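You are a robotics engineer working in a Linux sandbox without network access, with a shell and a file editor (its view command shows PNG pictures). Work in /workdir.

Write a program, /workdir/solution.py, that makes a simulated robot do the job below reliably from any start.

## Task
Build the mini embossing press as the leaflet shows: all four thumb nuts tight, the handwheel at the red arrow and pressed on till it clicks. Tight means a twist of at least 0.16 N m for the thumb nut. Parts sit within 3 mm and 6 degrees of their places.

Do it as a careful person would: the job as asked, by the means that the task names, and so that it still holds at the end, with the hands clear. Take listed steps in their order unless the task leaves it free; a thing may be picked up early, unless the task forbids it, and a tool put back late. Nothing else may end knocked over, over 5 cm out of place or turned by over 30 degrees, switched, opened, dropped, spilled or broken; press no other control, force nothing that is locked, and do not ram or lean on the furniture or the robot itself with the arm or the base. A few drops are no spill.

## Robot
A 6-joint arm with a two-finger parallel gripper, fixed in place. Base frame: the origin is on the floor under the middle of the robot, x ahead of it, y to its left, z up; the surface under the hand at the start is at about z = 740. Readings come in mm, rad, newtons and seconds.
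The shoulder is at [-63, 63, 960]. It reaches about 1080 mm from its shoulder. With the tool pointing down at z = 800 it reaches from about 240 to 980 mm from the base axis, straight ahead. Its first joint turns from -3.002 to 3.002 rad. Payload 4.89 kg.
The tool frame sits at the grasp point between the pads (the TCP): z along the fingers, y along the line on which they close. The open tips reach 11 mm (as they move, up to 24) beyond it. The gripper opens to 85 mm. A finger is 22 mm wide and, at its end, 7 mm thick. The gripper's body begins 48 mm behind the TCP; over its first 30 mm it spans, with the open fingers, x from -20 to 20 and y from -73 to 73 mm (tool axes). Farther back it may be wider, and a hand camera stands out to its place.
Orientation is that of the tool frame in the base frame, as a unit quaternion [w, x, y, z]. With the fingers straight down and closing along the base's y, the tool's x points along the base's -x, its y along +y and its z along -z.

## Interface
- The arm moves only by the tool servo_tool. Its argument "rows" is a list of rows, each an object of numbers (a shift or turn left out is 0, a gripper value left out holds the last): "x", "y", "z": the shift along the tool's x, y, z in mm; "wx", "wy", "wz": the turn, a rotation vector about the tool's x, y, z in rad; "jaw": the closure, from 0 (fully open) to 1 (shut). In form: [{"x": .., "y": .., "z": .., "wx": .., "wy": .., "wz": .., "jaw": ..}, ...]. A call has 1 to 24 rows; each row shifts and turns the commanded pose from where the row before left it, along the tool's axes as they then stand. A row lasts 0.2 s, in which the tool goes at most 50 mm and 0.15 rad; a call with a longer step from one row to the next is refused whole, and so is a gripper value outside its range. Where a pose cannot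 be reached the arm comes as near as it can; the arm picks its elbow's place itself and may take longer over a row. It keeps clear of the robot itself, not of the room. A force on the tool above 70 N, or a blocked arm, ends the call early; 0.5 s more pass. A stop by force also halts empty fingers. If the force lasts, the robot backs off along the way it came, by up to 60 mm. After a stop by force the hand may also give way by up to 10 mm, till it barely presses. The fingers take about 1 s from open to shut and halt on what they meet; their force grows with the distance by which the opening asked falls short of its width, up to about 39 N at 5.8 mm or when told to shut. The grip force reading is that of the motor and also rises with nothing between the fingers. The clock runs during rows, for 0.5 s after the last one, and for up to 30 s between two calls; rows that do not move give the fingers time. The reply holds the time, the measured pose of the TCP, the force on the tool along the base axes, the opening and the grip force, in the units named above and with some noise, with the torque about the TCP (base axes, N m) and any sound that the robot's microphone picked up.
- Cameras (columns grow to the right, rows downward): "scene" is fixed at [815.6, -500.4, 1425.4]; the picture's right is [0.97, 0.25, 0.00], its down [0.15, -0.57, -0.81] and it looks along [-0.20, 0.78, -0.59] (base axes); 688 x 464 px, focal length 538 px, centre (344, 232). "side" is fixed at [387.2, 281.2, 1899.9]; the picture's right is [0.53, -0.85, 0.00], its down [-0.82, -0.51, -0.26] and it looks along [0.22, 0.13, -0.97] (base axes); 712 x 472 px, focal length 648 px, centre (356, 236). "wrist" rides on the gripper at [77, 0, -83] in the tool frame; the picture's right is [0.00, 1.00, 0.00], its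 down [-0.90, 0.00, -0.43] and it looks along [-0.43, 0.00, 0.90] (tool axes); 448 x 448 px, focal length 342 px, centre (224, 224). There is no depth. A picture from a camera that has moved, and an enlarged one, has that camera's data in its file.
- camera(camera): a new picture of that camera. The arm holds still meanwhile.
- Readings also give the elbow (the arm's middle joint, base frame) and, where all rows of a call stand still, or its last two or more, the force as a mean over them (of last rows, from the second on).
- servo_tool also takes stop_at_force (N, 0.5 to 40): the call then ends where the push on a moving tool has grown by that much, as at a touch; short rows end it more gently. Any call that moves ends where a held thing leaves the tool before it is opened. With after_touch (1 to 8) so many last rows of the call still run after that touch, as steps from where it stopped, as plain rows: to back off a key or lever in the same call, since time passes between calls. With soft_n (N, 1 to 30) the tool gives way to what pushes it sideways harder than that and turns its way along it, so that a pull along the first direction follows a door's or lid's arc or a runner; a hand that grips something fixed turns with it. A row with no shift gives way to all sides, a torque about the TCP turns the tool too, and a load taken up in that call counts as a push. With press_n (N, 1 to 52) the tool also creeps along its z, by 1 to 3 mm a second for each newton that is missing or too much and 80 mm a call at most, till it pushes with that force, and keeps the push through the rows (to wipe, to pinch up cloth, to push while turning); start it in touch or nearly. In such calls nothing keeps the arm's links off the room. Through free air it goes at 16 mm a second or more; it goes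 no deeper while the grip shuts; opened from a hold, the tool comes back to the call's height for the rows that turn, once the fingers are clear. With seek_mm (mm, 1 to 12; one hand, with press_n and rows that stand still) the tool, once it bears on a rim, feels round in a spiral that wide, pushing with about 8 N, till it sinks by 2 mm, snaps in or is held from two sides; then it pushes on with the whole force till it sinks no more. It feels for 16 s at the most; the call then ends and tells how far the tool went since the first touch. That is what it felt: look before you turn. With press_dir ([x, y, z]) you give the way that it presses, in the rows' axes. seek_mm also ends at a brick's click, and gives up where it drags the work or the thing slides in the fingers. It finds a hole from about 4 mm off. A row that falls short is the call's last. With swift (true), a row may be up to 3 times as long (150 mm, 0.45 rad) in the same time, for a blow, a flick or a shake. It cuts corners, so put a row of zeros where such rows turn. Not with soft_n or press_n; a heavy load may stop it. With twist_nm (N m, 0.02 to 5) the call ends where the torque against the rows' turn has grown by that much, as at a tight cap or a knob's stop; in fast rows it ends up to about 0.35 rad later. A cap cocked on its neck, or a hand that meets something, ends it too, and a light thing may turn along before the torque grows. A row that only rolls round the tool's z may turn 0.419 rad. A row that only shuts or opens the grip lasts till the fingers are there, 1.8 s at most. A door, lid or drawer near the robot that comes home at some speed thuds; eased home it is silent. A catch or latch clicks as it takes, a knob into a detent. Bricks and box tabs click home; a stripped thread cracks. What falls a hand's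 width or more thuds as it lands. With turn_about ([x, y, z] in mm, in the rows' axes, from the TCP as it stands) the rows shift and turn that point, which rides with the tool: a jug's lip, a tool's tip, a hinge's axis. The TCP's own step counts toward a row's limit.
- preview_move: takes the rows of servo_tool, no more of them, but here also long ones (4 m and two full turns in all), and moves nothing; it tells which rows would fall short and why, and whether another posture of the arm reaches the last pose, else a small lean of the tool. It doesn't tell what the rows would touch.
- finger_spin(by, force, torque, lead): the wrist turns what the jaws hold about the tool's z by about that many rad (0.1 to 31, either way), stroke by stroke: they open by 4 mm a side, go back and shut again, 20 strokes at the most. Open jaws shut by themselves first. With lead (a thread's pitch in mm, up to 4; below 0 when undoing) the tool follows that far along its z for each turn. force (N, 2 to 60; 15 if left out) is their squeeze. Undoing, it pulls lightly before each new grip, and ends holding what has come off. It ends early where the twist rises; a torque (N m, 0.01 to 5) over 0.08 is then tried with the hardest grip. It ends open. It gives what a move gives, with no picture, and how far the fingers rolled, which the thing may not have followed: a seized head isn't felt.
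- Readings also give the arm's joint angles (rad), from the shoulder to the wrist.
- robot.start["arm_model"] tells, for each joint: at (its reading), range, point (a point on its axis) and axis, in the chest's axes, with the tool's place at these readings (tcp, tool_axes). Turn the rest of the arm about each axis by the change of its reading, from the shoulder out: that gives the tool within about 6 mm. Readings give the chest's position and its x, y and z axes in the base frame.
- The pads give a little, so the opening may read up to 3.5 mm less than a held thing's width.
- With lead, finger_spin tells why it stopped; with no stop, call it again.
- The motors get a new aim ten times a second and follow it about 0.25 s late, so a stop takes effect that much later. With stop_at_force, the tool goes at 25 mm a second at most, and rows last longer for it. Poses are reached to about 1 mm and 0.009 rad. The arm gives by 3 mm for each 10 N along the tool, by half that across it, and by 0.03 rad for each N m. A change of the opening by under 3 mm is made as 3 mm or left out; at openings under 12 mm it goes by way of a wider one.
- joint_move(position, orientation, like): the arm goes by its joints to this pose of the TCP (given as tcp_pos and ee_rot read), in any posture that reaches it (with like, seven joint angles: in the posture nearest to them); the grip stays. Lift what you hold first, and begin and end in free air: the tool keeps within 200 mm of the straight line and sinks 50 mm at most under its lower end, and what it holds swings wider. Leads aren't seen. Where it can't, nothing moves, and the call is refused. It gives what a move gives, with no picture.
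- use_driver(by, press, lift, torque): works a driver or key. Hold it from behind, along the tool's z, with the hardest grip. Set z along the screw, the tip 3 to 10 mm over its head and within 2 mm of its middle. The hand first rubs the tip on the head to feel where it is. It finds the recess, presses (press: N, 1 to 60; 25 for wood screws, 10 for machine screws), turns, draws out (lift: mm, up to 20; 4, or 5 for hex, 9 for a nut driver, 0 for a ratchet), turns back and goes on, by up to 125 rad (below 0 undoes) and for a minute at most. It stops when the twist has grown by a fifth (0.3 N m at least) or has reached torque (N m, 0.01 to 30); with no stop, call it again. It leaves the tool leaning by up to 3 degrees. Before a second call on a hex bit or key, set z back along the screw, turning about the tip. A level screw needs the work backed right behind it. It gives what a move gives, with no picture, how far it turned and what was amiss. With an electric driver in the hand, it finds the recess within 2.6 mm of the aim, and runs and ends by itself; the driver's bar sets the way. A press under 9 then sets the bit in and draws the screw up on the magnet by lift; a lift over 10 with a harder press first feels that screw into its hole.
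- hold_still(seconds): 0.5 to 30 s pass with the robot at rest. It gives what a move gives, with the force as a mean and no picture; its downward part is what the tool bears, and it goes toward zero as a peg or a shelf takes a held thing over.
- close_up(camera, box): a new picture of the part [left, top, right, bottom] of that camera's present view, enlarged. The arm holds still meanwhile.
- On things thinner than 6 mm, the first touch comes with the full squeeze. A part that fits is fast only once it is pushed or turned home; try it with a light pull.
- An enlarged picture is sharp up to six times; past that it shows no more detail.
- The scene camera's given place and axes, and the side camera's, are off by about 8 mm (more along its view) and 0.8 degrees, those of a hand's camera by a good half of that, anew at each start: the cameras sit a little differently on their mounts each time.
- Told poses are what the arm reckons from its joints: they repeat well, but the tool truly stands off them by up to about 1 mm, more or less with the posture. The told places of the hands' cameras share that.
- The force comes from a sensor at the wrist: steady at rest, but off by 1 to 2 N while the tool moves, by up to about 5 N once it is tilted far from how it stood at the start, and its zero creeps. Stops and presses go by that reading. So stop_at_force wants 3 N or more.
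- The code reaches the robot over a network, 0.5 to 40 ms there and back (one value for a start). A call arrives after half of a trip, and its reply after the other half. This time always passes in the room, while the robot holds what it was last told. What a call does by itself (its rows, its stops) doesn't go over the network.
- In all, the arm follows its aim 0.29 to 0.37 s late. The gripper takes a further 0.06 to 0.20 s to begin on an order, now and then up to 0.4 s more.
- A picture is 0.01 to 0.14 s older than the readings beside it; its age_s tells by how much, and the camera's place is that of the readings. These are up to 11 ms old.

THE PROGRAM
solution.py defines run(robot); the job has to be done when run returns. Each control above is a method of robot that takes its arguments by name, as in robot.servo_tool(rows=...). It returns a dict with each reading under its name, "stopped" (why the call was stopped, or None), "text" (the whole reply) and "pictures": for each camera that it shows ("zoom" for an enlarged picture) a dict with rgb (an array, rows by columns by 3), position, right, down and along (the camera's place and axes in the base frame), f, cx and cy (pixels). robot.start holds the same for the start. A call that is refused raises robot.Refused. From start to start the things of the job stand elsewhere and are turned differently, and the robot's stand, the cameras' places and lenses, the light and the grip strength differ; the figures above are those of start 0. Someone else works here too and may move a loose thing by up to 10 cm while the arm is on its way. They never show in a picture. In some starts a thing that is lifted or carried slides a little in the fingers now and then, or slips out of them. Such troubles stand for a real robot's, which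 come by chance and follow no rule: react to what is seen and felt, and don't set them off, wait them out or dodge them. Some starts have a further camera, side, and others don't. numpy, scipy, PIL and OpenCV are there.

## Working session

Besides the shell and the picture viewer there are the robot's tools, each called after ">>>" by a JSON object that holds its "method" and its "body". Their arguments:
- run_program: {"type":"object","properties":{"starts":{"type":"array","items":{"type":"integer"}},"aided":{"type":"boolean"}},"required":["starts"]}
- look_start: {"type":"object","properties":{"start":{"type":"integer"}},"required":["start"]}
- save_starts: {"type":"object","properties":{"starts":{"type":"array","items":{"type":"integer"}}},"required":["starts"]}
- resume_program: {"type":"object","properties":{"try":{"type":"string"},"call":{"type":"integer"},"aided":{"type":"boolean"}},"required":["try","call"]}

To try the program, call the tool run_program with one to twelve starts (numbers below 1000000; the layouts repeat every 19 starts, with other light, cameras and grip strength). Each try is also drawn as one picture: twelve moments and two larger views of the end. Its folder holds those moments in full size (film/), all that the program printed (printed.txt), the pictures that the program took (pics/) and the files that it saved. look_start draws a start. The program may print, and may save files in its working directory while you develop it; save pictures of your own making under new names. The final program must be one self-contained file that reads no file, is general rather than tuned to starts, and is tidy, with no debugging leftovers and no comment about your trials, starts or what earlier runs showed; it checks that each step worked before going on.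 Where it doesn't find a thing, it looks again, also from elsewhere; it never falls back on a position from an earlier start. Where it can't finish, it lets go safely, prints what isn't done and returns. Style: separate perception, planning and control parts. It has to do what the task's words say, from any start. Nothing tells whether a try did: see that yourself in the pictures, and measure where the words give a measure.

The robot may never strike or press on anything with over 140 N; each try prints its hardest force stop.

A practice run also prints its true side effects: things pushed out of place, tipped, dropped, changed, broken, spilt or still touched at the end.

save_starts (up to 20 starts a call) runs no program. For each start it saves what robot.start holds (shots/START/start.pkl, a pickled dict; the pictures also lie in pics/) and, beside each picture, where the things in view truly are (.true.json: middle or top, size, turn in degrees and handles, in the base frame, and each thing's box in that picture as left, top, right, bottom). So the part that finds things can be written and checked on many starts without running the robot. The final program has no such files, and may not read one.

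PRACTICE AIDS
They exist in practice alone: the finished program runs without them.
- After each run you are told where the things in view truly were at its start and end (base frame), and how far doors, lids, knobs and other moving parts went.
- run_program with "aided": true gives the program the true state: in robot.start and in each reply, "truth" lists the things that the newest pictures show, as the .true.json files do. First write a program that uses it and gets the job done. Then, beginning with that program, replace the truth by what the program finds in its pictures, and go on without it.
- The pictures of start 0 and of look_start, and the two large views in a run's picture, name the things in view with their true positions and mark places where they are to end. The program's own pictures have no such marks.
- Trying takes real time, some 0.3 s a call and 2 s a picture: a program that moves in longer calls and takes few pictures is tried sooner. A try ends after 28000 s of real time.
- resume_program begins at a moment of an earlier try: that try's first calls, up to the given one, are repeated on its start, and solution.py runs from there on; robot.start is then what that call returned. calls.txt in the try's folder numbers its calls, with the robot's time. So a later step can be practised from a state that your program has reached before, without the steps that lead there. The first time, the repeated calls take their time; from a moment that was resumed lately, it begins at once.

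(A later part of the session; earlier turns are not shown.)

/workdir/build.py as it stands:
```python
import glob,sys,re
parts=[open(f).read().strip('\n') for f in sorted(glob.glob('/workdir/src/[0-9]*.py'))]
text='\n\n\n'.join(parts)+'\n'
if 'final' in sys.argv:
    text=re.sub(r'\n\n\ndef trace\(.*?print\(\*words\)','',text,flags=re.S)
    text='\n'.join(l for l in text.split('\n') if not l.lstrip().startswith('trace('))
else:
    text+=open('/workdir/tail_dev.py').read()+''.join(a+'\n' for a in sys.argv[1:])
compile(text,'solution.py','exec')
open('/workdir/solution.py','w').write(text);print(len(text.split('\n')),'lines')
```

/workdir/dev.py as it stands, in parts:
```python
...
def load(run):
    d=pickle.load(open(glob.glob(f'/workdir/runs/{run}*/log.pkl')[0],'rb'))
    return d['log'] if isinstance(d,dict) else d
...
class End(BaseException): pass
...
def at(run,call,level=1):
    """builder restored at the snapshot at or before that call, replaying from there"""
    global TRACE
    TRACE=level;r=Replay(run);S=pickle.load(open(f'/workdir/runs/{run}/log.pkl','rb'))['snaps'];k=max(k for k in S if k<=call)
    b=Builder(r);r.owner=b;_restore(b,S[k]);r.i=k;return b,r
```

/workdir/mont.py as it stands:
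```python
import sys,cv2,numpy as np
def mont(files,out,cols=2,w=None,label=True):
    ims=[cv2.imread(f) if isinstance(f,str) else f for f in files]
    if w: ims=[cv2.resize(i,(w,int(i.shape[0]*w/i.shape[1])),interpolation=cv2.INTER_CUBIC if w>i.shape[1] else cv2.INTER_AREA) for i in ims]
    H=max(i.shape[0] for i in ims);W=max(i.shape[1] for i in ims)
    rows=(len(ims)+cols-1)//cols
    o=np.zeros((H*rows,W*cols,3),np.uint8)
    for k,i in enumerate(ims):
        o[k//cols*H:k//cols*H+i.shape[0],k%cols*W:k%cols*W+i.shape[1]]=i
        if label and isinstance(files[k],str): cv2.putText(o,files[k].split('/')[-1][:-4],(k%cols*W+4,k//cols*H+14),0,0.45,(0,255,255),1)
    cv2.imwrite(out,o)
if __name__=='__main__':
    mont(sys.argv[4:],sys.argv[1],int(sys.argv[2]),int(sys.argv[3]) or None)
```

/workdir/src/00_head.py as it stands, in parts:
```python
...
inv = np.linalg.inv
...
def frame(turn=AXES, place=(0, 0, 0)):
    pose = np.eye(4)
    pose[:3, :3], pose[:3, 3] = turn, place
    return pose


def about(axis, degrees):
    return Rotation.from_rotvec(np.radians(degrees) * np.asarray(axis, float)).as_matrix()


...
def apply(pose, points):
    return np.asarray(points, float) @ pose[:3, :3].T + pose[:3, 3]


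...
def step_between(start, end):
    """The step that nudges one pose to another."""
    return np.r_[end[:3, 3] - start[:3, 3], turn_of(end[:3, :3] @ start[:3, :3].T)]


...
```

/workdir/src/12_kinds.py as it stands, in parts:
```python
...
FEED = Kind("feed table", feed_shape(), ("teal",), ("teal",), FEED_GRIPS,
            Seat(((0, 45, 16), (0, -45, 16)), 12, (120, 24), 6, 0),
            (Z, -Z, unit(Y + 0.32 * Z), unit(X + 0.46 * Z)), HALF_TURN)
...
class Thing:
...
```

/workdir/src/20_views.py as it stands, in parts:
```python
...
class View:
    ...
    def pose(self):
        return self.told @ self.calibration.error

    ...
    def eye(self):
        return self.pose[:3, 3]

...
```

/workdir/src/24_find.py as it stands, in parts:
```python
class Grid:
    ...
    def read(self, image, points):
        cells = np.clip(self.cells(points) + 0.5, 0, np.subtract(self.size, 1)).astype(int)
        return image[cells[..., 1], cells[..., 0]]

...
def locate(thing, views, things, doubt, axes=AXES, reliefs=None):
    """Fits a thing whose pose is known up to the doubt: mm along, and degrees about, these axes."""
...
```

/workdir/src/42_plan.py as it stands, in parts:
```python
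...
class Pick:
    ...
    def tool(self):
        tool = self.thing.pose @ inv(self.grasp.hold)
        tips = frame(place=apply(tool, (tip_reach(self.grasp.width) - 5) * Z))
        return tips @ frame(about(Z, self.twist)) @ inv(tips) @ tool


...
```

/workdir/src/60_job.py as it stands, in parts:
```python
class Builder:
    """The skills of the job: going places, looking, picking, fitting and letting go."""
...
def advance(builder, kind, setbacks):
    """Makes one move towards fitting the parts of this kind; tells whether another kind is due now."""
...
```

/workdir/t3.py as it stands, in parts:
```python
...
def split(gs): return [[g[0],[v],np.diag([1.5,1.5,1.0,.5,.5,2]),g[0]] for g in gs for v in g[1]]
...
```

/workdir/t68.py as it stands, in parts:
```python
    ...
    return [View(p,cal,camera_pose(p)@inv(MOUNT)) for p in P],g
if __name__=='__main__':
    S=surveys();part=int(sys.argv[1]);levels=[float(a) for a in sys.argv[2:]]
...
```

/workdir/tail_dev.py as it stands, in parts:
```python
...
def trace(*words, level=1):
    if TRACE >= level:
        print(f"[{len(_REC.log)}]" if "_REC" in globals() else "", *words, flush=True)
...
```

```bash
cd /workdir && cat src/22_fit.py; grep -n -A22 "^def relocate" src/24_find.py; grep -n -A14 "^def locate" src/24_find.py; cat > t73.py <<'EOF'
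import glob,re,collections,numpy as np
np.set_printoptions(precision=1,suppress=True,linewidth=200)
for f in sorted(glob.glob('runs/0[23]*/trace.txt')):
    cur=None
    for l in open(f):
        m=re.match(r'\[(\d+)\] feed table \[.*?\] \[(.*?)\] tilt (\d+) w ([\d.]+) .* fit ',l)
        if m: cur=m;h=[]
        elif 'SNAP' in l or 'Setback' in l: cur=None
        m=re.match(r'\[(\d+)\]   hold \[(.*?)\] ([\d.]+)',l)
        if m and cur: h.append([float(x) for x in m[2].split()])
        m=re.match(r'\[(\d+)\]   slide short ([-\d.]+) force',l)
        if m and cur:
            h=np.array(h)
            if cur[4]!='51.9' or float(m[2])>2: print(f[5:-10].ljust(13),cur[1],'w',cur[4],'up',cur[2].split()[2],'tilt',cur[3],'short',m[2],'x',h[:,0],'ry',h[:,4],'sum',h.sum(0))
            cur=None
EOF
python t73.py
```

```text
@dataclass
class Fit:
    """A fitted pose, the length of the edges that should show, and the share of it that does."""
    pose: np.ndarray
    covariance: np.ndarray
    length: float
    support: float


def equations(shape, pose, view, reach, blockers=(), colours=None, slack=(0.15, 0.03)):
    """Normal equations for the nudge that lays the shape's edges on the picture's, and how well they lie now.

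    The slack (mm, degrees) is how far the view as a whole may be off.
    """
    line = outline(shape, pose, view, blockers)
    if len(line.points) < 4:
        return np.zeros((6, 6)), np.zeros(6), 0.0, 0.0
    scale = np.median(norm(line.gains, axis=1))
    reach = max(reach * scale, 1.5)
    offsets, clarity = find_edges(line, reach, view.likeness(*colours) if colours else None)
    noise = np.hypot(0.45, 0.2 * scale)
    weights = line.weights / 3 * clarity / (1 + (offsets / max(noise, 0.45 * reach)) ** 2) ** 2 / noise ** 2
    slopes = line.slopes(pose[:3, 3])
    matrix, vector = slopes.T @ (slopes * weights[:, None]), slopes.T @ (weights * offsets)
    damping = inv(np.eye(6) + matrix * np.repeat(slack, 3) ** 2)
    hits = line.weights @ (clarity * np.exp(-0.5 * (offsets / (1.5 * noise)) ** 2))
    return damping @ matrix, damping @ vector, hits, line.weights.sum()


def refine(shape, pose, views, doubt, prior=None, blockers=(), colours=None, reaches=(2.0, 1.5, 1.0, 0.7, 0.7)):
    """Gauss-Newton fit of the edges; doubt is a 6x6 root of the covariance about the prior."""
    prior, stiffness = pose if prior is None else prior, inv(doubt @ doubt.T)
    for reach in reaches:
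        terms = (equations(shape, pose, view, reach, blockers, colours) for view in views)
        matrix, vector, hits, total = map(sum, zip(*terms))
        covariance = inv(matrix + stiffness)
        pose = nudged(pose, covariance @ (vector + stiffness @ step_between(pose, prior)))
    return Fit(pose, covariance, total, hits / max(total, 1.0))


class Relief:
    """How strongly edges of each direction, with a thing's colour on their inner side, show around a place."""

    TURNS = 16

    def __init__(self, view, centre, radius, colours, detail=1.2):
        self.view, self.maps = view, {}
        scale = view.scale(centre)
        self.zoom = min(1.0, detail / scale)
        middle = view.project(centre)
        self.corner = np.clip(middle - 1.3 * scale * radius, 0, view.size - 16).astype(int)
        end = np.clip(middle + 1.3 * scale * radius, self.corner + 16, view.size).astype(int)
        self.scale = scale * self.zoom

        def cut(image):
            image = image[self.corner[1]:end[1], self.corner[0]:end[0]]
            return cv2.resize(image, None, fx=self.zoom, fy=self.zoom, interpolation=cv2.INTER_AREA)

        image = cv2.GaussianBlur(np.log(cut(view.rgb) + 25), (0, 0), 0.6)
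        dx, dy = cv2.Sobel(image, -1, 1, 0, scale=1 / 8), cv2.Sobel(image, -1, 0, 1, scale=1 / 8)
        xx, yy, xy = (dx * dx).sum(2), (dy * dy).sum(2), (dx * dy).sum(2)
        power, angle = xx + yy, 0.5 * np.arctan2(2 * xy, xx - yy)
        normal = np.dstack([np.cos(angle), np.sin(angle)])
        grid = np.dstack(np.mgrid[:len(power), :power.shape[1]][::-1])
        ridge = (power >= sample(power, grid + normal)) & (power > sample(power, grid - normal))
        clarity = ridge * power / (power + 0.03 ** 2 + 4 * np.percentile(power, 30)) * cut(view.clear)
        gate = cut(view.likeness(*colours)) if colours else np.ones_like(power)
        turns = (np.arange(self.TURNS) * 2 * np.pi / self.TURNS).astype(np.float32)
        facing = np.cos(angle[..., None] - turns)
        gates = [(clarity * (0.1 + 0.9 * sample(gate, grid - side * normal)))[..., None] for side in (1.8, -1.8)]
        self.sharp = (np.square(np.square(np.square(facing))) * np.where(facing > 0, *gates)).astype(np.float32)

    def rate(self, line, pose, poses, blur):
        """For each of the poses, the length of the outline (taken at pose) that lies on edges, less a toll."""
        if blur not in self.maps:
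            sigma = max(blur * self.scale, 0.8)
            spread = np.minimum(cv2.GaussianBlur(self.sharp, (0, 0), sigma) * (2.4 * sigma), 1)
            self.maps[blur] = np.pad(spread, ((1, 1), (1, 1), (0, 0)), constant_values=0.15)
        maps = self.maps[blur]
        local = np.column_stack([apply(inv(pose), line.points), np.ones(len(line.points))]).astype(np.float32)
        to_camera = (inv(self.view.pose) @ poses)[:, :3].reshape(-1, 4).astype(np.float32)
        seen = (to_camera @ local.T).reshape(len(poses), 3, -1)
        factor = np.float32(self.view.focal * self.zoom) / np.maximum(seen[:, 2], 1)
        offset = ((self.view.centre + 0.5 - self.corner) * self.zoom + 1).astype(np.float32)
        column, row = (np.clip(seen[:, k] * factor + offset[k], 0, maps.shape[1 - k] - 1).astype(np.int32)
                       for k in (0, 1))
        turn = np.round(np.arctan2(line.normals[:, 1], line.normals[:, 0]) * self.TURNS / (2 * np.pi)).astype(np.int32)
        hits = maps.ravel().take((row * maps.shape[1] + column) * self.TURNS + turn % self.TURNS)
        return (hits - 0.25) @ line.weights.astype(np.float32)


def nudged_many(pose, steps):
    poses = np.tile(pose, (len(steps), 1, 1))
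    poses[:, :3, :3] = Rotation.from_rotvec(np.radians(steps[:, 3:])).as_matrix() @ pose[:3, :3]
    poses[:, :3, 3] += steps[:, :3]
    return poses


def search(shape, pose, reliefs, doubt, blockers=(), blurs=(3.0, 1.5, 0.8)):
    """Narrows a cloud of poses, drawn from the doubt, down to the one that suits the edges best."""
    random = np.random.default_rng(0)
    prior, mean, root, whiten = pose, np.zeros(6), doubt, inv(doubt)
    stride = 1 + len(shape.samples) // 450
    for blur in blurs:
        lines = [outline(shape, pose, relief.view, blockers, stride) for relief in reliefs]
        toll = 0.006 * sum(line.weights.sum() for line in lines)
        for _ in range(3):
            steps = mean + random.standard_normal((300, 6)) @ root.T
            poses = nudged_many(prior, steps)
            scores = sum(relief.rate(line, pose, poses, blur)
                         for relief, line in zip(reliefs, lines) if len(line.points))
            best = steps[np.argsort(toll * np.square(steps @ whiten.T).sum(1) - scores)[:24]]
            mean = best[:10].mean(0)
            root = np.linalg.cholesky(np.cov(best.T) + 0.25 * root @ root.T)
        pose = nudged(prior, mean)
    return pose


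def calibrate(sightings, calibration):
    """Finds the hand camera's mounting error and a level thing's pose, which it returns.

    A sighting is a view, the thing's pose in that camera's axes, and its covariance.
    """
    pose = sightings[0][0].pose @ sightings[0][1]
    stiffness = np.diag(np.array([99, 99, 99, 0.05, 0.05, 99, 6, 6, 10, 0.6, 0.6, 0.6]) ** -2.0)
    for tolerance in (999, 999, 30, 10, 5, 5, 5):
        level = np.degrees(np.cross(pose[:3, 2], Z))
        matrix, vector = stiffness.copy(), stiffness @ np.r_[0, 0, 0, level, step_between(calibration.error, frame())]
        for view, seen, covariance in sightings:
            miss, weight = step_between(pose, view.pose @ seen), inv(covariance)
            weight = weight / (1 + miss @ weight @ miss / tolerance ** 2)
            turn = view.told[:3, :3]
            swing = np.radians(np.cross(turn.T, pose[:3, 3] - view.eye).T)
            link = np.column_stack([np.eye(6), -np.block([[turn, swing], [0 * turn, turn]])])
            matrix, vector = matrix + link.T @ weight @ link, vector + link.T @ weight @ miss
        step = np.linalg.solve(matrix, vector)
        pose, calibration.error = nudged(pose, step[:6]), nudged(calibration.error, step[6:])
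    return pose
147:def relocate(thing, views, things, doubts, axes=AXES):
148-    """Fits with ever wider doubts till the fit is good; a wider one counts only if it is clearly better."""
149-    best = None
150-    for doubt in doubts:
151-        if best is None or best.support < 0.62:
152-            fit = locate(thing, views, things, doubt, axes)
153-            trace("    relocate", round(fit.length), np.round(step_between(thing.pose, fit.pose), 1), round(fit.support, 2), level=1 if best else 9)
154-            best = fit if best is None or fit.support > best.support + 0.1 and fit.length > 0.6 * best.length else best
155-    return best
156-
157-
158-def which_roller(thing, views):
159-    """The roller with these journals, told by where a shaft shows beyond them; None if there are no journals."""
160-    def shaft(pose, first, last):
161-        side = unit(np.cross(Z, pose[:3, 0]))
162-        lines = np.array([[apply(pose, x * X) + y * side for x in np.linspace(first, last, 9)] for y in (0, -12, 12)])
163-        shown = [sample(view.likeness(*GREY) * view.clear, view.project(lines), cv2.BORDER_CONSTANT).mean(1)
164-                 for view in views]
165-        return max(middle - np.mean(flanks) for middle, *flanks in shown)
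166-
167-    ends = [thing.pose @ frame(turn) for turn in HALF_TURN]
168-    trace("  shaft", [round(float(shaft(pose, *span)), 2) for pose in ends for span in ((62, 72), (84, 100))], level=2)
169-    if min(shaft(pose, 62, 72) for pose in ends) < 0.25:
132:def locate(thing, views, things, doubt, axes=AXES, reliefs=None):
133-    """Fits a thing whose pose is known up to the doubt: mm along, and degrees about, these axes."""
134-    shape, kind, blockers = thing.shape, thing.kind, bodies_before(thing, views, things)
135-    reliefs, colours = {} if reliefs is None else reliefs, None if kind.shiny else kind.colours
136-    for view in views:
137-        if (view, colours) not in reliefs:
138-            reliefs[view, colours] = Relief(view, thing.centre, shape.radius + 10 + 3 * max(doubt[:3]), colours)
139-    root = np.kron(np.eye(2), axes) * doubt
140-    pose = search(shape, thing.pose, [reliefs[view, colours] for view in views], root, blockers)
141-    if kind.mark and shape is kind.shape and doubt[5] > 3:
142-        pose = turned_to_mark(Thing(kind, pose, shape), views)
143-    prior = thing.pose if kind.axis is None else spun_towards(thing.pose, kind.axis, pose)
144-    return refine(shape, pose, views, root, prior if norm(turn_of(prior @ inv(pose))) < 90 else pose, blockers, colours)
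145-
146-
024_start22   224 w 6 up 1. tilt 14 short 2.9 x [-0.7  1.9  0.7] ry [-0.3  1.8  0.1] sum [ 1.8 -1.  -0.6  1.2  1.5  0.2]
024_start23   209 w 6 up 1. tilt 15 short 4.8 x [-0.3  0.1  0.6] ry [0.2 0.  0.3] sum [ 0.4 -1.  -0.5  0.8  0.5  0.1]
025_start19   179 w 6 up 1. tilt 25 short 2.8 x [ 0.4  1.3 -0.8] ry [-0.5  0.8 -0.3] sum [ 0.8  0.7  0.8 -0.3  0.  -0.1]
025_start28   223 w 51.9 up 1. tilt 0 short 4.2 x [0.9 0.2 0.1] ry [0.4 0.1 0.1] sum [ 1.2  0.2 -1.3 -0.   0.6 -0.2]
025_start29   158 w 6 up 1. tilt 5 short 0.7 x [-0.6  1.6  0.3] ry [-0.3  1.6  0.1] sum [ 1.3 -0.8 -1.1  0.7  1.4 -0. ]
026_start26   179 w 51.9 up 1. tilt 0 short 4.9 x [-0.2 -0.   0.2] ry [ 0.3 -0.   0.1] sum [-0.  -0.6  0.3  0.4  0.5  0.1]
026_start27   196 w 6 up 1. tilt 25 short 0.8 x [0.  0.4 0.9] ry [-0.3  0.8  0.6] sum [ 1.3 -0.2  0.1 -0.2  1.2  0.2]
026_start33   184 w 6 up 1. tilt 15 short 1.2 x [-1.5 -1.4 -1.4 -0.3] ry [-1.6 -1.  -0.4 -0.5] sum [-4.6  0.4  2.5 -0.1 -3.4 -1.1]
026_start34   158 w 51.9 up 1. tilt 0 short 4.6 x [ 0.  -0.1  0.1] ry [ 0.4 -0.1  0.1] sum [ 0.   0.7  0.8 -0.5  0.4 -0.3]
026_start34   203 w 6 up 0.34 tilt 46 short 0.9 x [-0.3  0.1  0.4] ry [ 0.9 -0.3 -0.1] sum [ 0.1  0.1  0.7  0.2  0.5 -0.2]
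027_start101  399 w 6 up 0.32 tilt 56 short -0.3 x [0.5 0.2 2.8 0.1] ry [-0.1 -0.1  2.4 -0.1] sum [ 3.6 -1.8  0.8  2.   2.2 -0. ]
027_start102  178 w 6 up 0.99 tilt 21 short 4.5 x [-0.3  0.2  4.5  0.2 -1.4] ry [-0.1 -0.1  3.8  0.1 -0.6] sum [ 3.1 -0.3 -0.5  0.1  3.   0.7]
027_start103  242 w 6 up 1. tilt 25 short 6.1 x [0.5 0.  0.4 0.1] ry [ 0.1 -0.1  0.1 -0.1] sum [ 1.  -0.6 -0.1  0.6  0.1  0.3]
027_start103  331 w 6 up 0.32 tilt 56 short 3.8 x [ 0.6 -0.2  0.6 -0.8] ry [ 0.3 -0.2  0.2 -0.2] sum [ 0.3  0.6  0.1 -0.7  0.1  0.4]
027_start105  201 w 6 up 0.33 tilt 46 short 1.2 x [-0.2 -1.1  1.4  0.3] ry [ 1.  -1.2  0.5  0.4] sum [ 0.4 -0.1 -1.2  0.1  0.8 -0.2]
027_start35   179 w 6 up 0.36 tilt 54 short -0.2 x [ 1.6 -0.1  0.6] ry [ 0.6 -0.4  0.1] sum [ 2.1 -0.9 -0.1  0.6  0.3  0.1]
027_start36   201 w 6 up 0.3 tilt 57 short 2.5 x [ 1.1 -0.1  0.7] ry [-0.  -0.2  0.4] sum [ 1.7 -0.5  1.4  0.9  0.1  0.2]
029_start114  256 w 6 up 0.51 tilt 44 short 3.4 x [-2.4 -1.1 -0.1 -0.3] ry [-2.7 -1.8 -0.7  0. ] sum [-3.9  0.2 -0.2 -0.3 -5.2 -0.7]
029_start114  285 w 6 up 1. tilt 25 short 0.2 x [0.5 0.3 0.1] ry [-0.4  0.4  0.1] sum [ 1.   0.5  0.3 -0.6  0.1 -0. ]
029_start115  222 w 6 up 0.5 tilt 45 short -0.6 x [ 0.4 -0.3  1. ] ry [-0.3 -0.1  0.3] sum [ 1.1 -0.3 -0.1  0.3 -0.1 -0. ]
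029_start117  245 w 6 up 1. tilt 14 short -0.2 x [-0.5 -1.1  0. ] ry [-0.9 -1.5  0.1] sum [-1.5  0.3  1.7 -0.3 -2.2 -0. ]
029_start118  349 w 6 up 0.39 tilt 52 short -0.2 x [-2.9  0.7 -0.3] ry [-2.7  0.2 -0.6] sum [-2.6 -0.3 -0.9  0.8 -3.   0. ]
030_start122  285 w 6 up 0.32 tilt 56 short -0.3 x [ 0.5 -0.4 -0.7 -1.2] ry [ 2.5 -0.5 -2.6 -0.5] sum [-1.8 -1.2 -0.1  0.8 -1.  -0.2]
030_start122  314 w 6 up 1. tilt 25 short 4.5 x [-0.8  0.   0.5 -0.7] ry [-0.3  0.1  0.1 -0.5] sum [-0.9 -0.4  0.3  0.3 -0.7  0.1]
030_start123  263 w 6 up 0.38 tilt 53 short 4.4 x [-0.3 -0.2 -0.4  0.5] ry [-0.3 -0.5 -0.5  0.6] sum [-0.4  0.1 -0.  -0.1 -0.7 -0.3]
030_start123  319 w 6 up 0.31 tilt 57 short 0.7 x [-0.2  0.1  0.5] ry [-0.1 -0.3  0.3] sum [ 0.4  1.1 -0.1 -1.  -0.1  0. ]
030_start124  208 w 51.9 up 1. tilt 0 short 4.6 x [ 0.7 -0.1  0.3 -0.3] ry [ 0.5 -0.   0.2 -0.2] sum [ 0.7  0.3 -0.  -0.3  0.4  0.1]
030_start125  208 w 6 up 1. tilt 15 short 7.1 x [-0.8 -0.3  0.8  0.1 -0.2] ry [-0.2 -0.3  0.1  0.  -0.2] sum [-0.5  0.3 -1.5 -0.4 -0.6 -0.4]
030_start126  279 w 6 up 0.5 tilt 45 short 0.1 x [-0.5  1.9  0.4] ry [-0.3  1.5  0.1] sum [ 1.8  1.9  2.  -1.7  1.3  0.2]
031_start120  321 w 51.9 up 1. tilt 1 short 4.0 x [-1.7  0.1  0.  -0. ] ry [-0.3  0.2  0.  -0. ] sum [-1.6 -0.4  0.3 -0.1 -0.2  0.1]
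033_start136  199 w 6 up 1. tilt 15 short 3.0 x [-1.4 -1.7 -0.6  0.3] ry [-1.1 -3.6 -0.7  0.5] sum [-3.3  0.2  0.8 -0.3 -4.9 -0.1]
035_start129  235 w 51.9 up 1. tilt 0 short 3.8 x [-1.1 -0.   0.2 -0.1] ry [ 0.1  0.1  0.1 -0.1] sum [-1.  -0.2  1.5  0.1  0.2  0.1]
035_start136  261 w 6 up 1. tilt 15 short 2.4 x [-1.1 -1.3 -1.6 -0.5] ry [-0.6 -2.6 -2.2 -0.6] sum [-4.5  0.1  1.4 -0.2 -5.9  0.2]
035_start136  358 w 6 up 0.32 tilt 46 short -0.2 x [ 0.1 -0.   0.3] ry [ 0.  -0.7 -0. ] sum [ 0.4  1.   1.3 -1.1 -0.7 -0.2]
```

```bash
cd /workdir && cat > t74.py <<'EOF'
exec(open('dev.py').read())
def case(run,call):
    b,r=at(run,call,0);w=b.world
    got={}
    ml=Builder.measure_load
    def spy(self,view):
        got.setdefault('nominal',self.load.pose.copy());got.setdefault('views',[]).append(view);got['things']=self.world.things
        ml(self,view);got.setdefault('holds',[]).append(self.load.pose.copy())
    Builder.measure_load=spy
    ins=Builder.insert
    def stop(*a): raise End()
    Builder.insert=stop
    try: advance(b,FEED,0)
    except (End,Setback) as e: pass
    Builder.measure_load=ml;Builder.insert=ins
    return got
if __name__=='__main__':
  for a in sys.argv[1:]:
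    run,call=a.split(':');g=case(run.replace('_','_start'),int(call)-1)
    if not g: print(a,'none');continue
    n=g['nominal'];print(a,'anchor in part',apply(inv(n),[0,0,20]),[step_between(n,h)[[0,4]] for h in g['holds']])
    for v in g['views'][:1]+g['views'][-1:]:
        out=[]
        for ang in (-9,-6,-3,0,3,6,9):
            piv=frame(place=(0,0,20));p=piv@frame(about(Y,ang))@inv(piv)@n
            th=Thing(FEED,v.tool@p)
            for it in range(3):
                f=locate(th,[v],g['things'],(1.5,.5,1.5,1,3,1),v.tool[:3,:3]);th.pose=f.pose
            s=step_between(n,inv(v.tool)@f.pose);out.append(f'{s[0]:.1f}/{s[2]:.1f}/{s[4]:.1f}:{f.support:.2f}')
        print('   ',' '.join(out),'sd',np.sqrt(np.diag(np.kron(np.eye(2),v.tool[:3,:3].T)@f.covariance@np.kron(np.eye(2),v.tool[:3,:3]))))
EOF
python t74.py 035_136:261 033_136:199 030_125:208 030_122:314 029_117:245 029_114:256 029_118:349 030_126:279
```

```text
035_136:261 anchor in part [-51.    12.22  63.28] [array([-1.11, -0.55]), array([-2.38, -3.19]), array([-3.98, -5.34]), array([-4.44, -5.94])]
    -9.0/2.6/-9.9:0.90 -5.9/2.7/-6.2:0.91 -5.4/2.5/-5.8:0.90 -4.6/2.5/-4.9:0.90 0.2/2.2/1.0:0.87 2.1/1.6/3.1:0.87 8.0/-1.1/8.9:0.84 sd [1.12 0.27 0.65 0.25 1.04 0.15]
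    -9.8/1.2/-12.3:0.89 -4.2/1.6/-5.4:0.92 -4.6/1.4/-6.1:0.90 -4.1/1.6/-5.3:0.90 0.8/1.2/0.5:0.85 2.0/0.9/1.9:0.85 5.1/-0.1/5.2:0.85 sd [0.91 0.37 0.41 0.33 0.93 0.18]
033_136:199 anchor in part [-51.    12.22  63.28] [array([-1.38, -1.11]), array([-3.06, -4.71]), array([-3.64, -5.44])]
    -8.2/1.9/-9.1:0.90 -5.9/1.9/-6.5:0.90 -5.3/1.7/-6.0:0.89 -4.3/1.7/-4.7:0.89 -0.4/1.5/0.1:0.87 2.0/0.9/2.8:0.88 5.8/-0.6/6.5:0.87 sd [1.   0.38 0.49 0.32 0.99 0.18]
    -8.5/0.5/-11.1:0.90 -3.5/0.8/-5.1:0.91 -3.1/0.7/-4.7:0.91 -3.6/0.6/-5.4:0.92 1.6/0.3/1.0:0.86 2.9/-0.0/2.4:0.88 4.4/-0.5/4.1:0.88 sd [0.76 0.27 0.34 0.25 0.79 0.15]
030_125:208 anchor in part [51.   12.22 63.28] [array([-0.82, -0.25]), array([-1.15, -0.52]), array([-0.39, -0.39]), array([-0.29, -0.39])]
    -0.9/-0.4/-0.3:0.83 -0.9/-0.4/-0.3:0.83 -0.9/-0.4/-0.3:0.83 -0.9/-0.4/-0.3:0.83 -0.9/-0.4/-0.3:0.83 -0.9/-0.4/-0.3:0.83 -0.9/-0.4/-0.3:0.83 sd [0.21 0.21 0.28 0.18 0.12 0.12]
    -0.3/-1.3/-0.4:0.82 -0.3/-1.3/-0.4:0.82 -0.3/-1.3/-0.4:0.82 -0.3/-1.3/-0.4:0.82 -0.3/-1.3/-0.4:0.82 -0.3/-1.3/-0.4:0.82 -0.3/-1.3/-0.4:0.82 sd [0.21 0.22 0.29 0.19 0.12 0.12]
030_122:314 anchor in part [-51.    13.62  62.77] [array([-0.75, -0.33]), array([-0.71, -0.27]), array([-0.24, -0.21])]
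    -0.7/0.3/-0.3:0.85 -0.7/0.3/-0.3:0.85 -0.7/0.3/-0.3:0.85 -0.7/0.3/-0.3:0.85 -0.7/0.3/-0.3:0.85 -0.7/0.2/-0.3:0.85 -0.7/0.2/-0.3:0.85 sd [0.19 0.19 0.24 0.15 0.11 0.1 ]
    -0.2/-0.1/-0.2:0.76 -0.2/-0.1/-0.2:0.76 -0.2/-0.1/-0.2:0.76 -0.2/-0.1/-0.2:0.76 -0.2/-0.2/-0.2:0.76 -0.2/-0.2/-0.2:0.76 -0.2/-0.2/-0.2:0.76 sd [0.2  0.19 0.27 0.18 0.11 0.11]
029_117:245 anchor in part [-51.    12.22  63.28] [array([-0.46, -0.9 ]), array([-1.51, -2.38]), array([-1.49, -2.23])]
    -7.5/1.8/-9.4:0.89 -2.9/1.9/-3.7:0.92 -2.2/1.6/-3.1:0.92 -1.3/1.6/-2.0:0.92 -0.7/1.6/-1.2:0.92 0.7/1.5/0.6:0.90 5.5/0.3/6.0:0.86 sd [0.95 0.38 0.39 0.33 1.04 0.19]
    -8.3/1.4/-10.6:0.90 -2.8/1.8/-3.7:0.92 -2.2/1.6/-3.2:0.92 -1.4/1.7/-2.2:0.91 -2.1/1.6/-3.1:0.92 -0.3/1.5/-0.8:0.91 2.5/1.2/2.6:0.90 sd [0.72 0.36 0.27 0.31 0.84 0.17]
029_114:256 none
029_118:349 anchor in part [51.   12.22 63.28] [array([-2.94, -2.7 ]), array([-2.25, -2.48]), array([-2.59, -3.04])]
    -9.5/-0.2/-10.4:0.79 -4.9/0.1/-4.8:0.82 -3.0/-0.1/-2.7:0.82 -4.0/-0.2/-4.0:0.83 -1.9/-0.2/-1.3:0.82 1.7/-0.4/3.2:0.80 3.7/-1.1/5.3:0.80 sd [0.84 0.39 0.39 0.35 0.88 0.17]
    -9.1/-1.0/-10.9:0.85 -2.8/-0.7/-3.2:0.89 -2.2/-0.8/-2.6:0.90 -2.5/-0.9/-2.9:0.90 -2.5/-0.9/-3.0:0.90 -0.9/-1.0/-1.0:0.89 6.2/-2.8/7.1:0.81 sd [1.04 0.38 0.49 0.33 1.09 0.18]
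030_126:279 anchor in part [51.   12.22 63.28] [array([-0.52, -0.28]), array([1.37, 1.22]), array([1.75, 1.32])]
    -0.5/0.8/-0.3:0.89 -0.5/0.8/-0.3:0.89 -0.5/0.8/-0.3:0.89 -0.5/0.8/-0.3:0.89 -0.5/0.8/-0.3:0.89 -0.5/0.8/-0.3:0.89 -0.5/0.8/-0.3:0.89 sd [0.2  0.2  0.26 0.16 0.11 0.11]
    -11.6/-2.7/-15.3:0.42 1.8/1.9/1.3:0.87 1.8/1.9/1.3:0.87 1.8/1.9/1.3:0.87 1.8/1.9/1.3:0.87 1.8/1.9/1.3:0.87 1.8/2.0/1.3:0.87 sd [0.2  0.2  0.26 0.17 0.11 0.11]
```

```bash
cd /workdir && python build.py final && python lint.py; python build.py
```

```text
2534 lines
lines 2534 >120: 0 >130: 0 max 120
[]
2710 lines
```

>>> {"method": "run_program", "body": {"starts": [138,139,140,141,142,143,144,145,146,147,148,149]}}

```text
start 138: the program ran to its end; ended at 2004 s after 669 calls; force stops 0; side effects: none; picture: runs/036_start138/film.png
truly, at the start (base frame, mm): press base middle [561.0, 458.0, 801.0], turned 12.0 degrees; foot bearing middle [395.0, 599.0, 765.0], turned -140.0 degrees; foot bearing middle [477.0, 626.0, 765.0], turned -63.0 degrees; double bearing middle [264.0, 503.0, 765.0], turned -67.0 degrees; double bearing middle [417.0, 732.0, 749.0], turned -123.0 degrees; bearing cap middle [167.0, 525.0, 749.0], turned -144.0 degrees; bearing cap middle [344.0, 672.0, 757.0], turned -45.0 degrees; long drive roller middle [617.0, 110.0, 763.0], turned 46.0 degrees; short idle roller middle [645.0, 162.0, 763.0], turned 46.0 degrees; feed table middle [749.0, 322.0, 779.0], turned 48.0 degrees; feed table middle [911.0, 332.0, 771.0], turned -141.0 degrees; handle plate middle [667.0, 243.0, 776.0], turned -44.0 degrees; thumb nut middle [187.0, 597.0, 755.0], turned -135.0 degrees; thumb nut middle [202.0, 648.0, 755.0], turned 165.0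 degrees; thumb nut middle [277.0, 687.0, 755.0], turned -135.0 degrees; thumb nut middle [327.0, 764.0, 755.0], turned 19.0 degrees
truly, at the end (base frame, mm): press base middle [561.0, 458.0, 801.0], turned -118.0 degrees; foot bearing middle [592.0, 517.0, 773.0], turned -118.0 degrees; foot bearing middle [531.0, 399.0, 773.0], turned -118.0 degrees; double bearing middle [531.0, 399.0, 807.0], turned -118.0 degrees; double bearing middle [593.0, 517.0, 807.0], turned -118.0 degrees; bearing cap middle [531.0, 400.0, 833.0], turned 63.0 degrees; bearing cap middle [591.0, 516.0, 833.0], turned -118.0 degrees; long drive roller middle [555.0, 446.0, 789.0], turned 152.0 degrees; short idle roller middle [562.0, 458.0, 823.0], turned 153.0 degrees; feed table middle [521.0, 479.0, 787.0], turned 63.0 degrees; feed table middle [601.0, 437.0, 787.0], turned 62.0 degrees; handle plate middle [561.0, 458.0, 860.0], turned -118.0 degrees; thumb nut middle [616.0, 504.0, 856.0], turned -50.0 degrees; thumb nut middle [554.0, 387.0, 856.0], turned -155.0 degrees; thumb nut middle [568.0, 529.0, 856.0], turned -64.0 degrees; thumb nut middle [507.0, 412.0, 856.0], turned 86.0 degrees
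Setback: the part slipped out of the fingers.
Setback: the part slipped out of the fingers.
The press is built.
real s 2571 cpu 180 calls 669 pictures 203

start 139: the program ran to its end; ended at 1978 s after 658 calls; force stops 0; side effects: none; picture: runs/036_start139/film.png
truly, at the start (base frame, mm): press base middle [714.0, 414.0, 801.0], turned -52.0 degrees; foot bearing middle [475.0, 399.0, 765.0], turned -94.0 degrees; foot bearing middle [568.0, 503.0, 765.0], turned 21.0 degrees; double bearing middle [416.0, 483.0, 765.0], turned 21.0 degrees; double bearing middle [522.0, 629.0, 762.0], turned -40.0 degrees; bearing cap middle [381.0, 313.0, 749.0], turned -63.0 degrees; bearing cap middle [497.0, 697.0, 749.0], turned 150.0 degrees; long drive roller middle [716.0, 39.0, 763.0], turned 41.0 degrees; short idle roller middle [749.0, 88.0, 763.0], turned 41.0 degrees; feed table middle [849.0, 253.0, 779.0], turned -49.0 degrees; feed table middle [1051.0, 193.0, 771.0], turned -157.0 degrees; handle plate middle [779.0, 166.0, 776.0], turned -49.0 degrees; thumb nut middle [288.0, 469.0, 755.0], turned -23.0 degrees; thumb nut middle [338.0, 536.0, 755.0], turned -135.0 degrees; thumb nut middle [383.0, 581.0, 755.0], turned -135.0 degrees; thumb nut middle [428.0, 627.0, 755.0], turned -135.0 degrees
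truly, at the end (base frame, mm): press base middle [714.0, 414.0, 801.0], turned -122.0 degrees; foot bearing middle [750.0, 470.0, 773.0], turned 58.0 degrees; foot bearing middle [678.0, 358.0, 773.0], turned 57.0 degrees; double bearing middle [750.0, 470.0, 807.0], turned -122.0 degrees; double bearing middle [679.0, 358.0, 807.0], turned -122.0 degrees; bearing cap middle [750.0, 470.0, 833.0], turned 58.0 degrees; bearing cap middle [679.0, 358.0, 833.0], turned 57.0 degrees; long drive roller middle [707.0, 402.0, 789.0], turned 147.0 degrees; short idle roller middle [715.0, 414.0, 823.0], turned 148.0 degrees; feed table middle [676.0, 438.0, 787.0], turned -123.0 degrees; feed table middle [752.0, 390.0, 787.0], turned -123.0 degrees; handle plate middle [714.0, 414.0, 860.0], turned -122.0 degrees; thumb nut middle [701.0, 344.0, 856.0], turned -157.0 degrees; thumb nut middle [727.0, 484.0, 856.0], turned 111.0 degrees; thumb nut middle [772.0, 455.0, 856.0], turned 60.0 degrees; thumb nut middle [656.0, 373.0, 856.0], turned 37.0 degrees
Setback: the foot bearing is not where it was.
The press is built.
real s 2521 cpu 201 calls 658 pictures 196

start 140: the program ran to its end; ended at 1807 s after 555 calls; force stops 0; side effects: none; picture: runs/036_start140/film.png
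truly, at the start (base frame, mm): press base middle [759.0, 469.0, 801.0], turned 46.0 degrees; foot bearing middle [462.0, 436.0, 765.0], turned 31.0 degrees; foot bearing middle [623.0, 632.0, 757.0], turned -154.0 degrees; double bearing middle [466.0, 527.0, 765.0], turned 54.0 degrees; double bearing middle [518.0, 602.0, 765.0], turned 135.0 degrees; bearing cap middle [370.0, 403.0, 755.0], turned -36.0 degrees; bearing cap middle [571.0, 567.0, 757.0], turned -22.0 degrees; long drive roller middle [744.0, 83.0, 763.0], turned 47.0 degrees; short idle roller middle [771.0, 135.0, 763.0], turned 47.0 degrees; feed table middle [852.0, 310.0, 779.0], turned -43.0 degrees; feed table middle [995.0, 271.0, 775.0], turned 87.0 degrees; handle plate middle [792.0, 216.0, 776.0], turned -43.0 degrees; thumb nut middle [293.0, 561.0, 755.0], turned -135.0 degrees; thumb nut middle [338.0, 607.0, 755.0], turned -135.0 degrees; thumb nut middle [383.0, 652.0, 755.0], turned -135.0 degrees; thumb nut middle [494.0, 749.0, 747.0], turned 108.0 degrees
truly, at the end (base frame, mm): press base middle [734.0, 456.0, 801.0], turned -144.0 degrees; foot bearing middle [787.0, 495.0, 773.0], turned 36.0 degrees; foot bearing middle [681.0, 417.0, 773.0], turned -144.0 degrees; double bearing middle [680.0, 416.0, 807.0], turned 36.0 degrees; double bearing middle [788.0, 495.0, 807.0], turned 36.0 degrees; bearing cap middle [681.0, 417.0, 833.0], turned -144.0 degrees; bearing cap middle [787.0, 494.0, 833.0], turned -144.0 degrees; long drive roller middle [723.0, 448.0, 789.0], turned 126.0 degrees; short idle roller middle [734.0, 456.0, 823.0], turned -54.0 degrees; feed table middle [707.0, 492.0, 787.0], turned -144.0 degrees; feed table middle [760.0, 420.0, 787.0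], turned -144.0 degrees; handle plate middle [733.0, 455.0, 860.0], turned -144.0 degrees; thumb nut middle [771.0, 516.0, 856.0], turned 149.0 degrees; thumb nut middle [664.0, 438.0, 856.0], turned -141.0 degrees; thumb nut middle [803.0, 473.0, 856.0], turned -44.0 degrees; thumb nut middle [696.0, 395.0, 856.0], turned 178.0 degrees
The press is built.
real s 2353 cpu 160 calls 555 pictures 163

start 141: the simulator could not run this start; take another

start 142: the program ran to its end; ended at 1887 s after 600 calls; force stops 0; side effects: none; picture: runs/036_start142/film.png
truly, at the start (base frame, mm): press base middle [762.0, 565.0, 801.0], turned -40.0 degrees; foot bearing middle [433.0, 534.0, 765.0], turned -34.0 degrees; foot bearing middle [642.0, 736.0, 757.0], turned 55.0 degrees; double bearing middle [431.0, 604.0, 765.0], turned -45.0 degrees; double bearing middle [556.0, 864.0, 757.0], turned 8.0 degrees; bearing cap middle [401.0, 653.0, 757.0], turned 98.0 degrees; bearing cap middle [485.0, 743.0, 757.0], turned -45.0 degrees; long drive roller middle [750.0, 190.0, 763.0], turned 45.0 degrees; short idle roller middle [780.0, 241.0, 763.0], turned 45.0 degrees; feed table middle [869.0, 413.0, 779.0], turned -45.0 degrees; feed table middle [1033.0, 320.0, 777.0], turned -157.0 degrees; handle plate middle [805.0, 321.0, 776.0], turned -45.0 degrees; thumb nut middle [273.0, 642.0, 749.0], turned -174.0 degrees; thumb nut middle [373.0, 713.0, 755.0], turned -135.0 degrees; thumb nut middle [420.0, 745.0, 755.0], turned 163.0 degrees; thumb nut middle [464.0, 803.0, 755.0], turned -135.0 degrees
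truly, at the end (base frame, mm): press base middle [689.0, 518.0, 801.0], turned -141.0 degrees; foot bearing middle [637.0, 477.0, 773.0], turned 39.0 degrees; foot bearing middle [741.0, 560.0, 773.0], turned 39.0 degrees; double bearing middle [741.0, 560.0, 807.0], turned -141.0 degrees; double bearing middle [637.0, 476.0, 807.0], turned 39.0 degrees; bearing cap middle [638.0, 476.0, 833.0], turned -141.0 degrees; bearing cap middle [741.0, 560.0, 833.0], turned 39.0 degrees; long drive roller middle [679.0, 510.0, 789.0], turned 129.0 degrees; short idle roller middle [689.0, 518.0, 823.0], turned 129.0 degrees; feed table middle [661.0, 553.0, 787.0], turned -141.0 degrees; feed table middle [718.0, 483.0, 787.0], turned -141.0 degrees; handle plate middle [689.0, 518.0, 860.0], turned -141.0 degrees; thumb nut middle [723.0, 580.0, 856.0], turned -109.0 degrees; thumb nut middle [621.0, 497.0, 856.0], turned -115.0 degrees; thumb nut middle [655.0, 455.0, 856.0], turned -170.0 degrees; thumb nut middle [757.0, 538.0, 856.0], turned -80.0 degrees
Setback: the bearing cap is not where it was.
The press is built.
real s 2419 cpu 186 calls 600 pictures 174

start 143: the simulator could not run this start; take another

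start 144: the program ran to its end; ended at 2508 s after 862 calls; force stops 0; side effects: none; picture: runs/036_start144/film.png
truly, at the start (base frame, mm): press base middle [764.0, 472.0, 801.0], turned -130.0 degrees; foot bearing middle [420.0, 439.0, 765.0], turned 7.0 degrees; foot bearing middle [596.0, 611.0, 765.0], turned -132.0 degrees; double bearing middle [425.0, 529.0, 765.0], turned -44.0 degrees; double bearing middle [549.0, 736.0, 762.0], turned 111.0 degrees; bearing cap middle [508.0, 632.0, 757.0], turned -144.0 degrees; bearing cap middle [654.0, 695.0, 749.0], turned 57.0 degrees; long drive roller middle [774.0, 116.0, 763.0], turned 45.0 degrees; short idle roller middle [803.0, 167.0, 763.0], turned 45.0 degrees; feed table middle [891.0, 340.0, 779.0], turned -45.0 degrees; feed table middle [1011.0, 246.0, 779.0], turned 120.0 degrees; handle plate middle [827.0, 248.0, 776.0], turned -45.0 degrees; thumb nut middle [320.0, 631.0, 755.0], turned 44.0 degrees; thumb nut middle [389.0, 634.0, 755.0], turned 137.0 degrees; thumb nut middle [410.0, 683.0, 755.0], turned -134.0 degrees; thumb nut middle [527.0, 792.0, 747.0], turned -55.0 degrees
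truly, at the end (base frame, mm): press base middle [727.0, 460.0, 801.0], turned -131.0 degrees; foot bearing middle [770.0, 511.0, 773.0], turned 49.0 degrees; foot bearing middle [684.0, 410.0, 773.0], turned 50.0 degrees; double bearing middle [770.0, 511.0, 807.0], turned -131.0 degrees; double bearing middle [683.0, 410.0, 807.0], turned -131.0 degrees; bearing cap middle [684.0, 410.0, 833.0], turned -130.0 degrees; bearing cap middle [770.0, 511.0, 833.0], turned 49.0 degrees; long drive roller middle [718.0, 450.0, 789.0], turned 139.0 degrees; short idle roller middle [727.0, 460.0, 823.0], turned 139.0 degrees; feed table middle [693.0, 489.0, 787.0], turned -131.0 degrees; feed table middle [761.0, 431.0, 787.0], turned 49.0 degrees; handle plate middle [728.0, 460.0, 860.0], turned -131.0 degrees; thumb nut middle [705.0, 392.0, 856.0], turned 150.0 degrees; thumb nut middle [750.0, 528.0, 856.0], turned -121.0 degrees; thumb nut middle [664.0, 427.0, 856.0], turned -33.0 degrees; thumb nut middle [791.0, 493.0, 856.0], turned -17.0 degrees
Setback: the feed table does not sit as it should.
Setback: the feed table does not sit as it should.
Setback: the feed table does not sit as it should.
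The press is built.
real s 2974 cpu 327 calls 862 pictures 276

start 145: the simulator could not run this start; take another

start 146: the simulator could not run this start; take another

start 147: the program ran to its end; ended at 1930 s after 645 calls; force stops 0; side effects: none; picture: runs/036_start147/film.png
truly, at the start (base frame, mm): press base middle [613.0, 419.0, 801.0], turned -14.0 degrees; foot bearing middle [383.0, 521.0, 765.0], turned 133.0 degrees; foot bearing middle [429.0, 516.0, 765.0], turned -45.0 degrees; double bearing middle [145.0, 469.0, 749.0], turned 36.0 degrees; double bearing middle [390.0, 728.0, 757.0], turned 57.0 degrees; bearing cap middle [337.0, 400.0, 757.0], turned 115.0 degrees; bearing cap middle [450.0, 638.0, 749.0], turned 65.0 degrees; long drive roller middle [632.0, 45.0, 763.0], turned 45.0 degrees; short idle roller middle [662.0, 96.0, 763.0], turned 45.0 degrees; feed table middle [750.0, 269.0, 779.0], turned -45.0 degrees; feed table middle [984.0, 299.0, 771.0], turned -64.0 degrees; handle plate middle [686.0, 177.0, 776.0], turned -45.0 degrees; thumb nut middle [199.0, 523.0, 755.0], turned 90.0 degrees; thumb nut middle [232.0, 571.0, 755.0], turned -135.0 degrees; thumb nut middle [296.0, 600.0, 755.0], turned 91.0 degrees; thumb nut middle [322.0, 662.0, 755.0], turned -135.0 degrees
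truly, at the end (base frame, mm): press base middle [612.0, 420.0, 801.0], turned -124.0 degrees; foot bearing middle [649.0, 475.0, 773.0], turned 56.0 degrees; foot bearing middle [575.0, 365.0, 773.0], turned 56.0 degrees; double bearing middle [650.0, 475.0, 807.0], turned 56.0 degrees; double bearing middle [576.0, 365.0, 807.0], turned 56.0 degrees; bearing cap middle [650.0, 475.0, 833.0], turned 55.0 degrees; bearing cap middle [575.0, 365.0, 833.0], turned -124.0 degrees; long drive roller middle [605.0, 409.0, 789.0], turned 146.0 degrees; short idle roller middle [612.0, 420.0, 823.0], turned 146.0 degrees; feed table middle [575.0, 445.0, 787.0], turned -124.0 degrees; feed table middle [650.0, 395.0, 787.0], turned 56.0 degrees; handle plate middle [612.0, 420.0, 860.0], turned -124.0 degrees; thumb nut middle [598.0, 350.0, 856.0], turned 178.0 degrees; thumb nut middle [672.0, 459.0, 856.0], turned -102.0 degrees; thumb nut middle [627.0, 489.0, 856.0], turned 155.0 degrees; thumb nut middle [553.0, 380.0, 856.0], turned -100.0 degrees
Setback: the part slipped out of the fingers.
The press is built.
real s 2599 cpu 177 calls 645 pictures 194

start 148: the program ran to its end; ended at 2023 s after 640 calls; force stops 0; side effects: none; picture: runs/036_start148/film.png
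truly, at the start (base frame, mm): press base middle [688.0, 474.0, 801.0], turned -42.0 degrees; foot bearing middle [401.0, 492.0, 765.0], turned -10.0 degrees; foot bearing middle [569.0, 554.0, 765.0], turned 12.0 degrees; double bearing middle [436.0, 561.0, 765.0], turned 48.0 degrees; double bearing middle [474.0, 629.0, 765.0], turned 154.0 degrees; bearing cap middle [321.0, 457.0, 755.0], turned -167.0 degrees; bearing cap middle [470.0, 750.0, 749.0], turned 45.0 degrees; long drive roller middle [736.0, 65.0, 763.0], turned 49.0 degrees; short idle roller middle [762.0, 118.0, 763.0], turned 49.0 degrees; feed table middle [794.0, 333.0, 779.0], turned -46.0 degrees; feed table middle [980.0, 249.0, 776.0], turned 58.0 degrees; handle plate middle [774.0, 222.0, 776.0], turned -45.0 degrees; thumb nut middle [274.0, 560.0, 755.0], turned 177.0 degrees; thumb nut middle [338.0, 607.0, 755.0], turned -135.0 degrees; thumb nut middle [383.0, 652.0, 755.0], turned -135.0 degrees; thumb nut middle [428.0, 697.0, 755.0], turned -135.0 degrees
truly, at the end (base frame, mm): press base middle [687.0, 473.0, 801.0], turned -122.0 degrees; foot bearing middle [723.0, 530.0, 773.0], turned -122.0 degrees; foot bearing middle [652.0, 418.0, 773.0], turned 58.0 degrees; double bearing middle [652.0, 418.0, 807.0], turned 58.0 degrees; double bearing middle [723.0, 530.0, 807.0], turned 58.0 degrees; bearing cap middle [723.0, 530.0, 833.0], turned -122.0 degrees; bearing cap middle [652.0, 418.0, 833.0], turned -122.0 degrees; long drive roller middle [680.0, 462.0, 789.0], turned 148.0 degrees; short idle roller middle [688.0, 474.0, 823.0], turned -32.0 degrees; feed table middle [649.0, 497.0, 787.0], turned -122.0 degrees; feed table middle [725.0, 449.0, 787.0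], turned 58.0 degrees; handle plate middle [688.0, 473.0, 860.0], turned -122.0 degrees; thumb nut middle [675.0, 403.0, 856.0], turned -90.0 degrees; thumb nut middle [746.0, 515.0, 856.0], turned -97.0 degrees; thumb nut middle [629.0, 432.0, 856.0], turned -101.0 degrees; thumb nut middle [700.0, 544.0, 856.0], turned -31.0 degrees
The press is built.
real s 2634 cpu 197 calls 640 pictures 190

start 149: the program ran to its end; ended at 1773 s after 557 calls; force stops 0; side effects: none; picture: runs/036_start149/film.png
truly, at the start (base frame, mm): press base middle [671.0, 423.0, 801.0], turned -125.0 degrees; foot bearing middle [433.0, 455.0, 765.0], turned -153.0 degrees; foot bearing middle [525.0, 531.0, 765.0], turned 59.0 degrees; double bearing middle [331.0, 440.0, 765.0], turned 92.0 degrees; double bearing middle [593.0, 614.0, 757.0], turned -24.0 degrees; bearing cap middle [387.0, 360.0, 757.0], turned -1.0 degrees; bearing cap middle [494.0, 638.0, 755.0], turned 175.0 degrees; long drive roller middle [683.0, 48.0, 763.0], turned 44.0 degrees; short idle roller middle [714.0, 99.0, 763.0], turned 44.0 degrees; feed table middle [772.0, 306.0, 779.0], turned -114.0 degrees; feed table middle [949.0, 165.0, 779.0], turned -114.0 degrees; handle plate middle [739.0, 179.0, 776.0], turned -46.0 degrees; thumb nut middle [249.0, 451.0, 752.0], turned 144.0 degrees; thumb nut middle [303.0, 571.0, 755.0], turned -135.0 degrees; thumb nut middle [355.0, 658.0, 755.0], turned 148.0 degrees; thumb nut middle [411.0, 675.0, 755.0], turned 150.0 degrees
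truly, at the end (base frame, mm): press base middle [671.0, 423.0, 801.0], turned -125.0 degrees; foot bearing middle [709.0, 478.0, 773.0], turned -125.0 degrees; foot bearing middle [634.0, 370.0, 773.0], turned 55.0 degrees; double bearing middle [710.0, 478.0, 807.0], turned 55.0 degrees; double bearing middle [634.0, 369.0, 807.0], turned -125.0 degrees; bearing cap middle [634.0, 369.0, 833.0], turned 55.0 degrees; bearing cap middle [710.0, 478.0, 833.0], turned -125.0 degrees; long drive roller middle [664.0, 412.0, 789.0], turned 145.0 degrees; short idle roller middle [673.0, 424.0, 823.0], turned 145.0 degrees; feed table middle [635.0, 449.0, 787.0], turned -125.0 degrees; feed table middle [708.0, 397.0, 787.0], turned -125.0 degrees; handle plate middle [672.0, 423.0, 860.0], turned -125.0 degrees; thumb nut middle [656.0, 354.0, 856.0], turned -177.0 degrees; thumb nut middle [731.0, 462.0, 856.0], turned -55.0 degrees; thumb nut middle [611.0, 385.0, 856.0], turned -146.0 degrees; thumb nut middle [687.0, 493.0, 856.0], turned 175.0 degrees
The press is built.
real s 2514 cpu 160 calls 557 pictures 166
```

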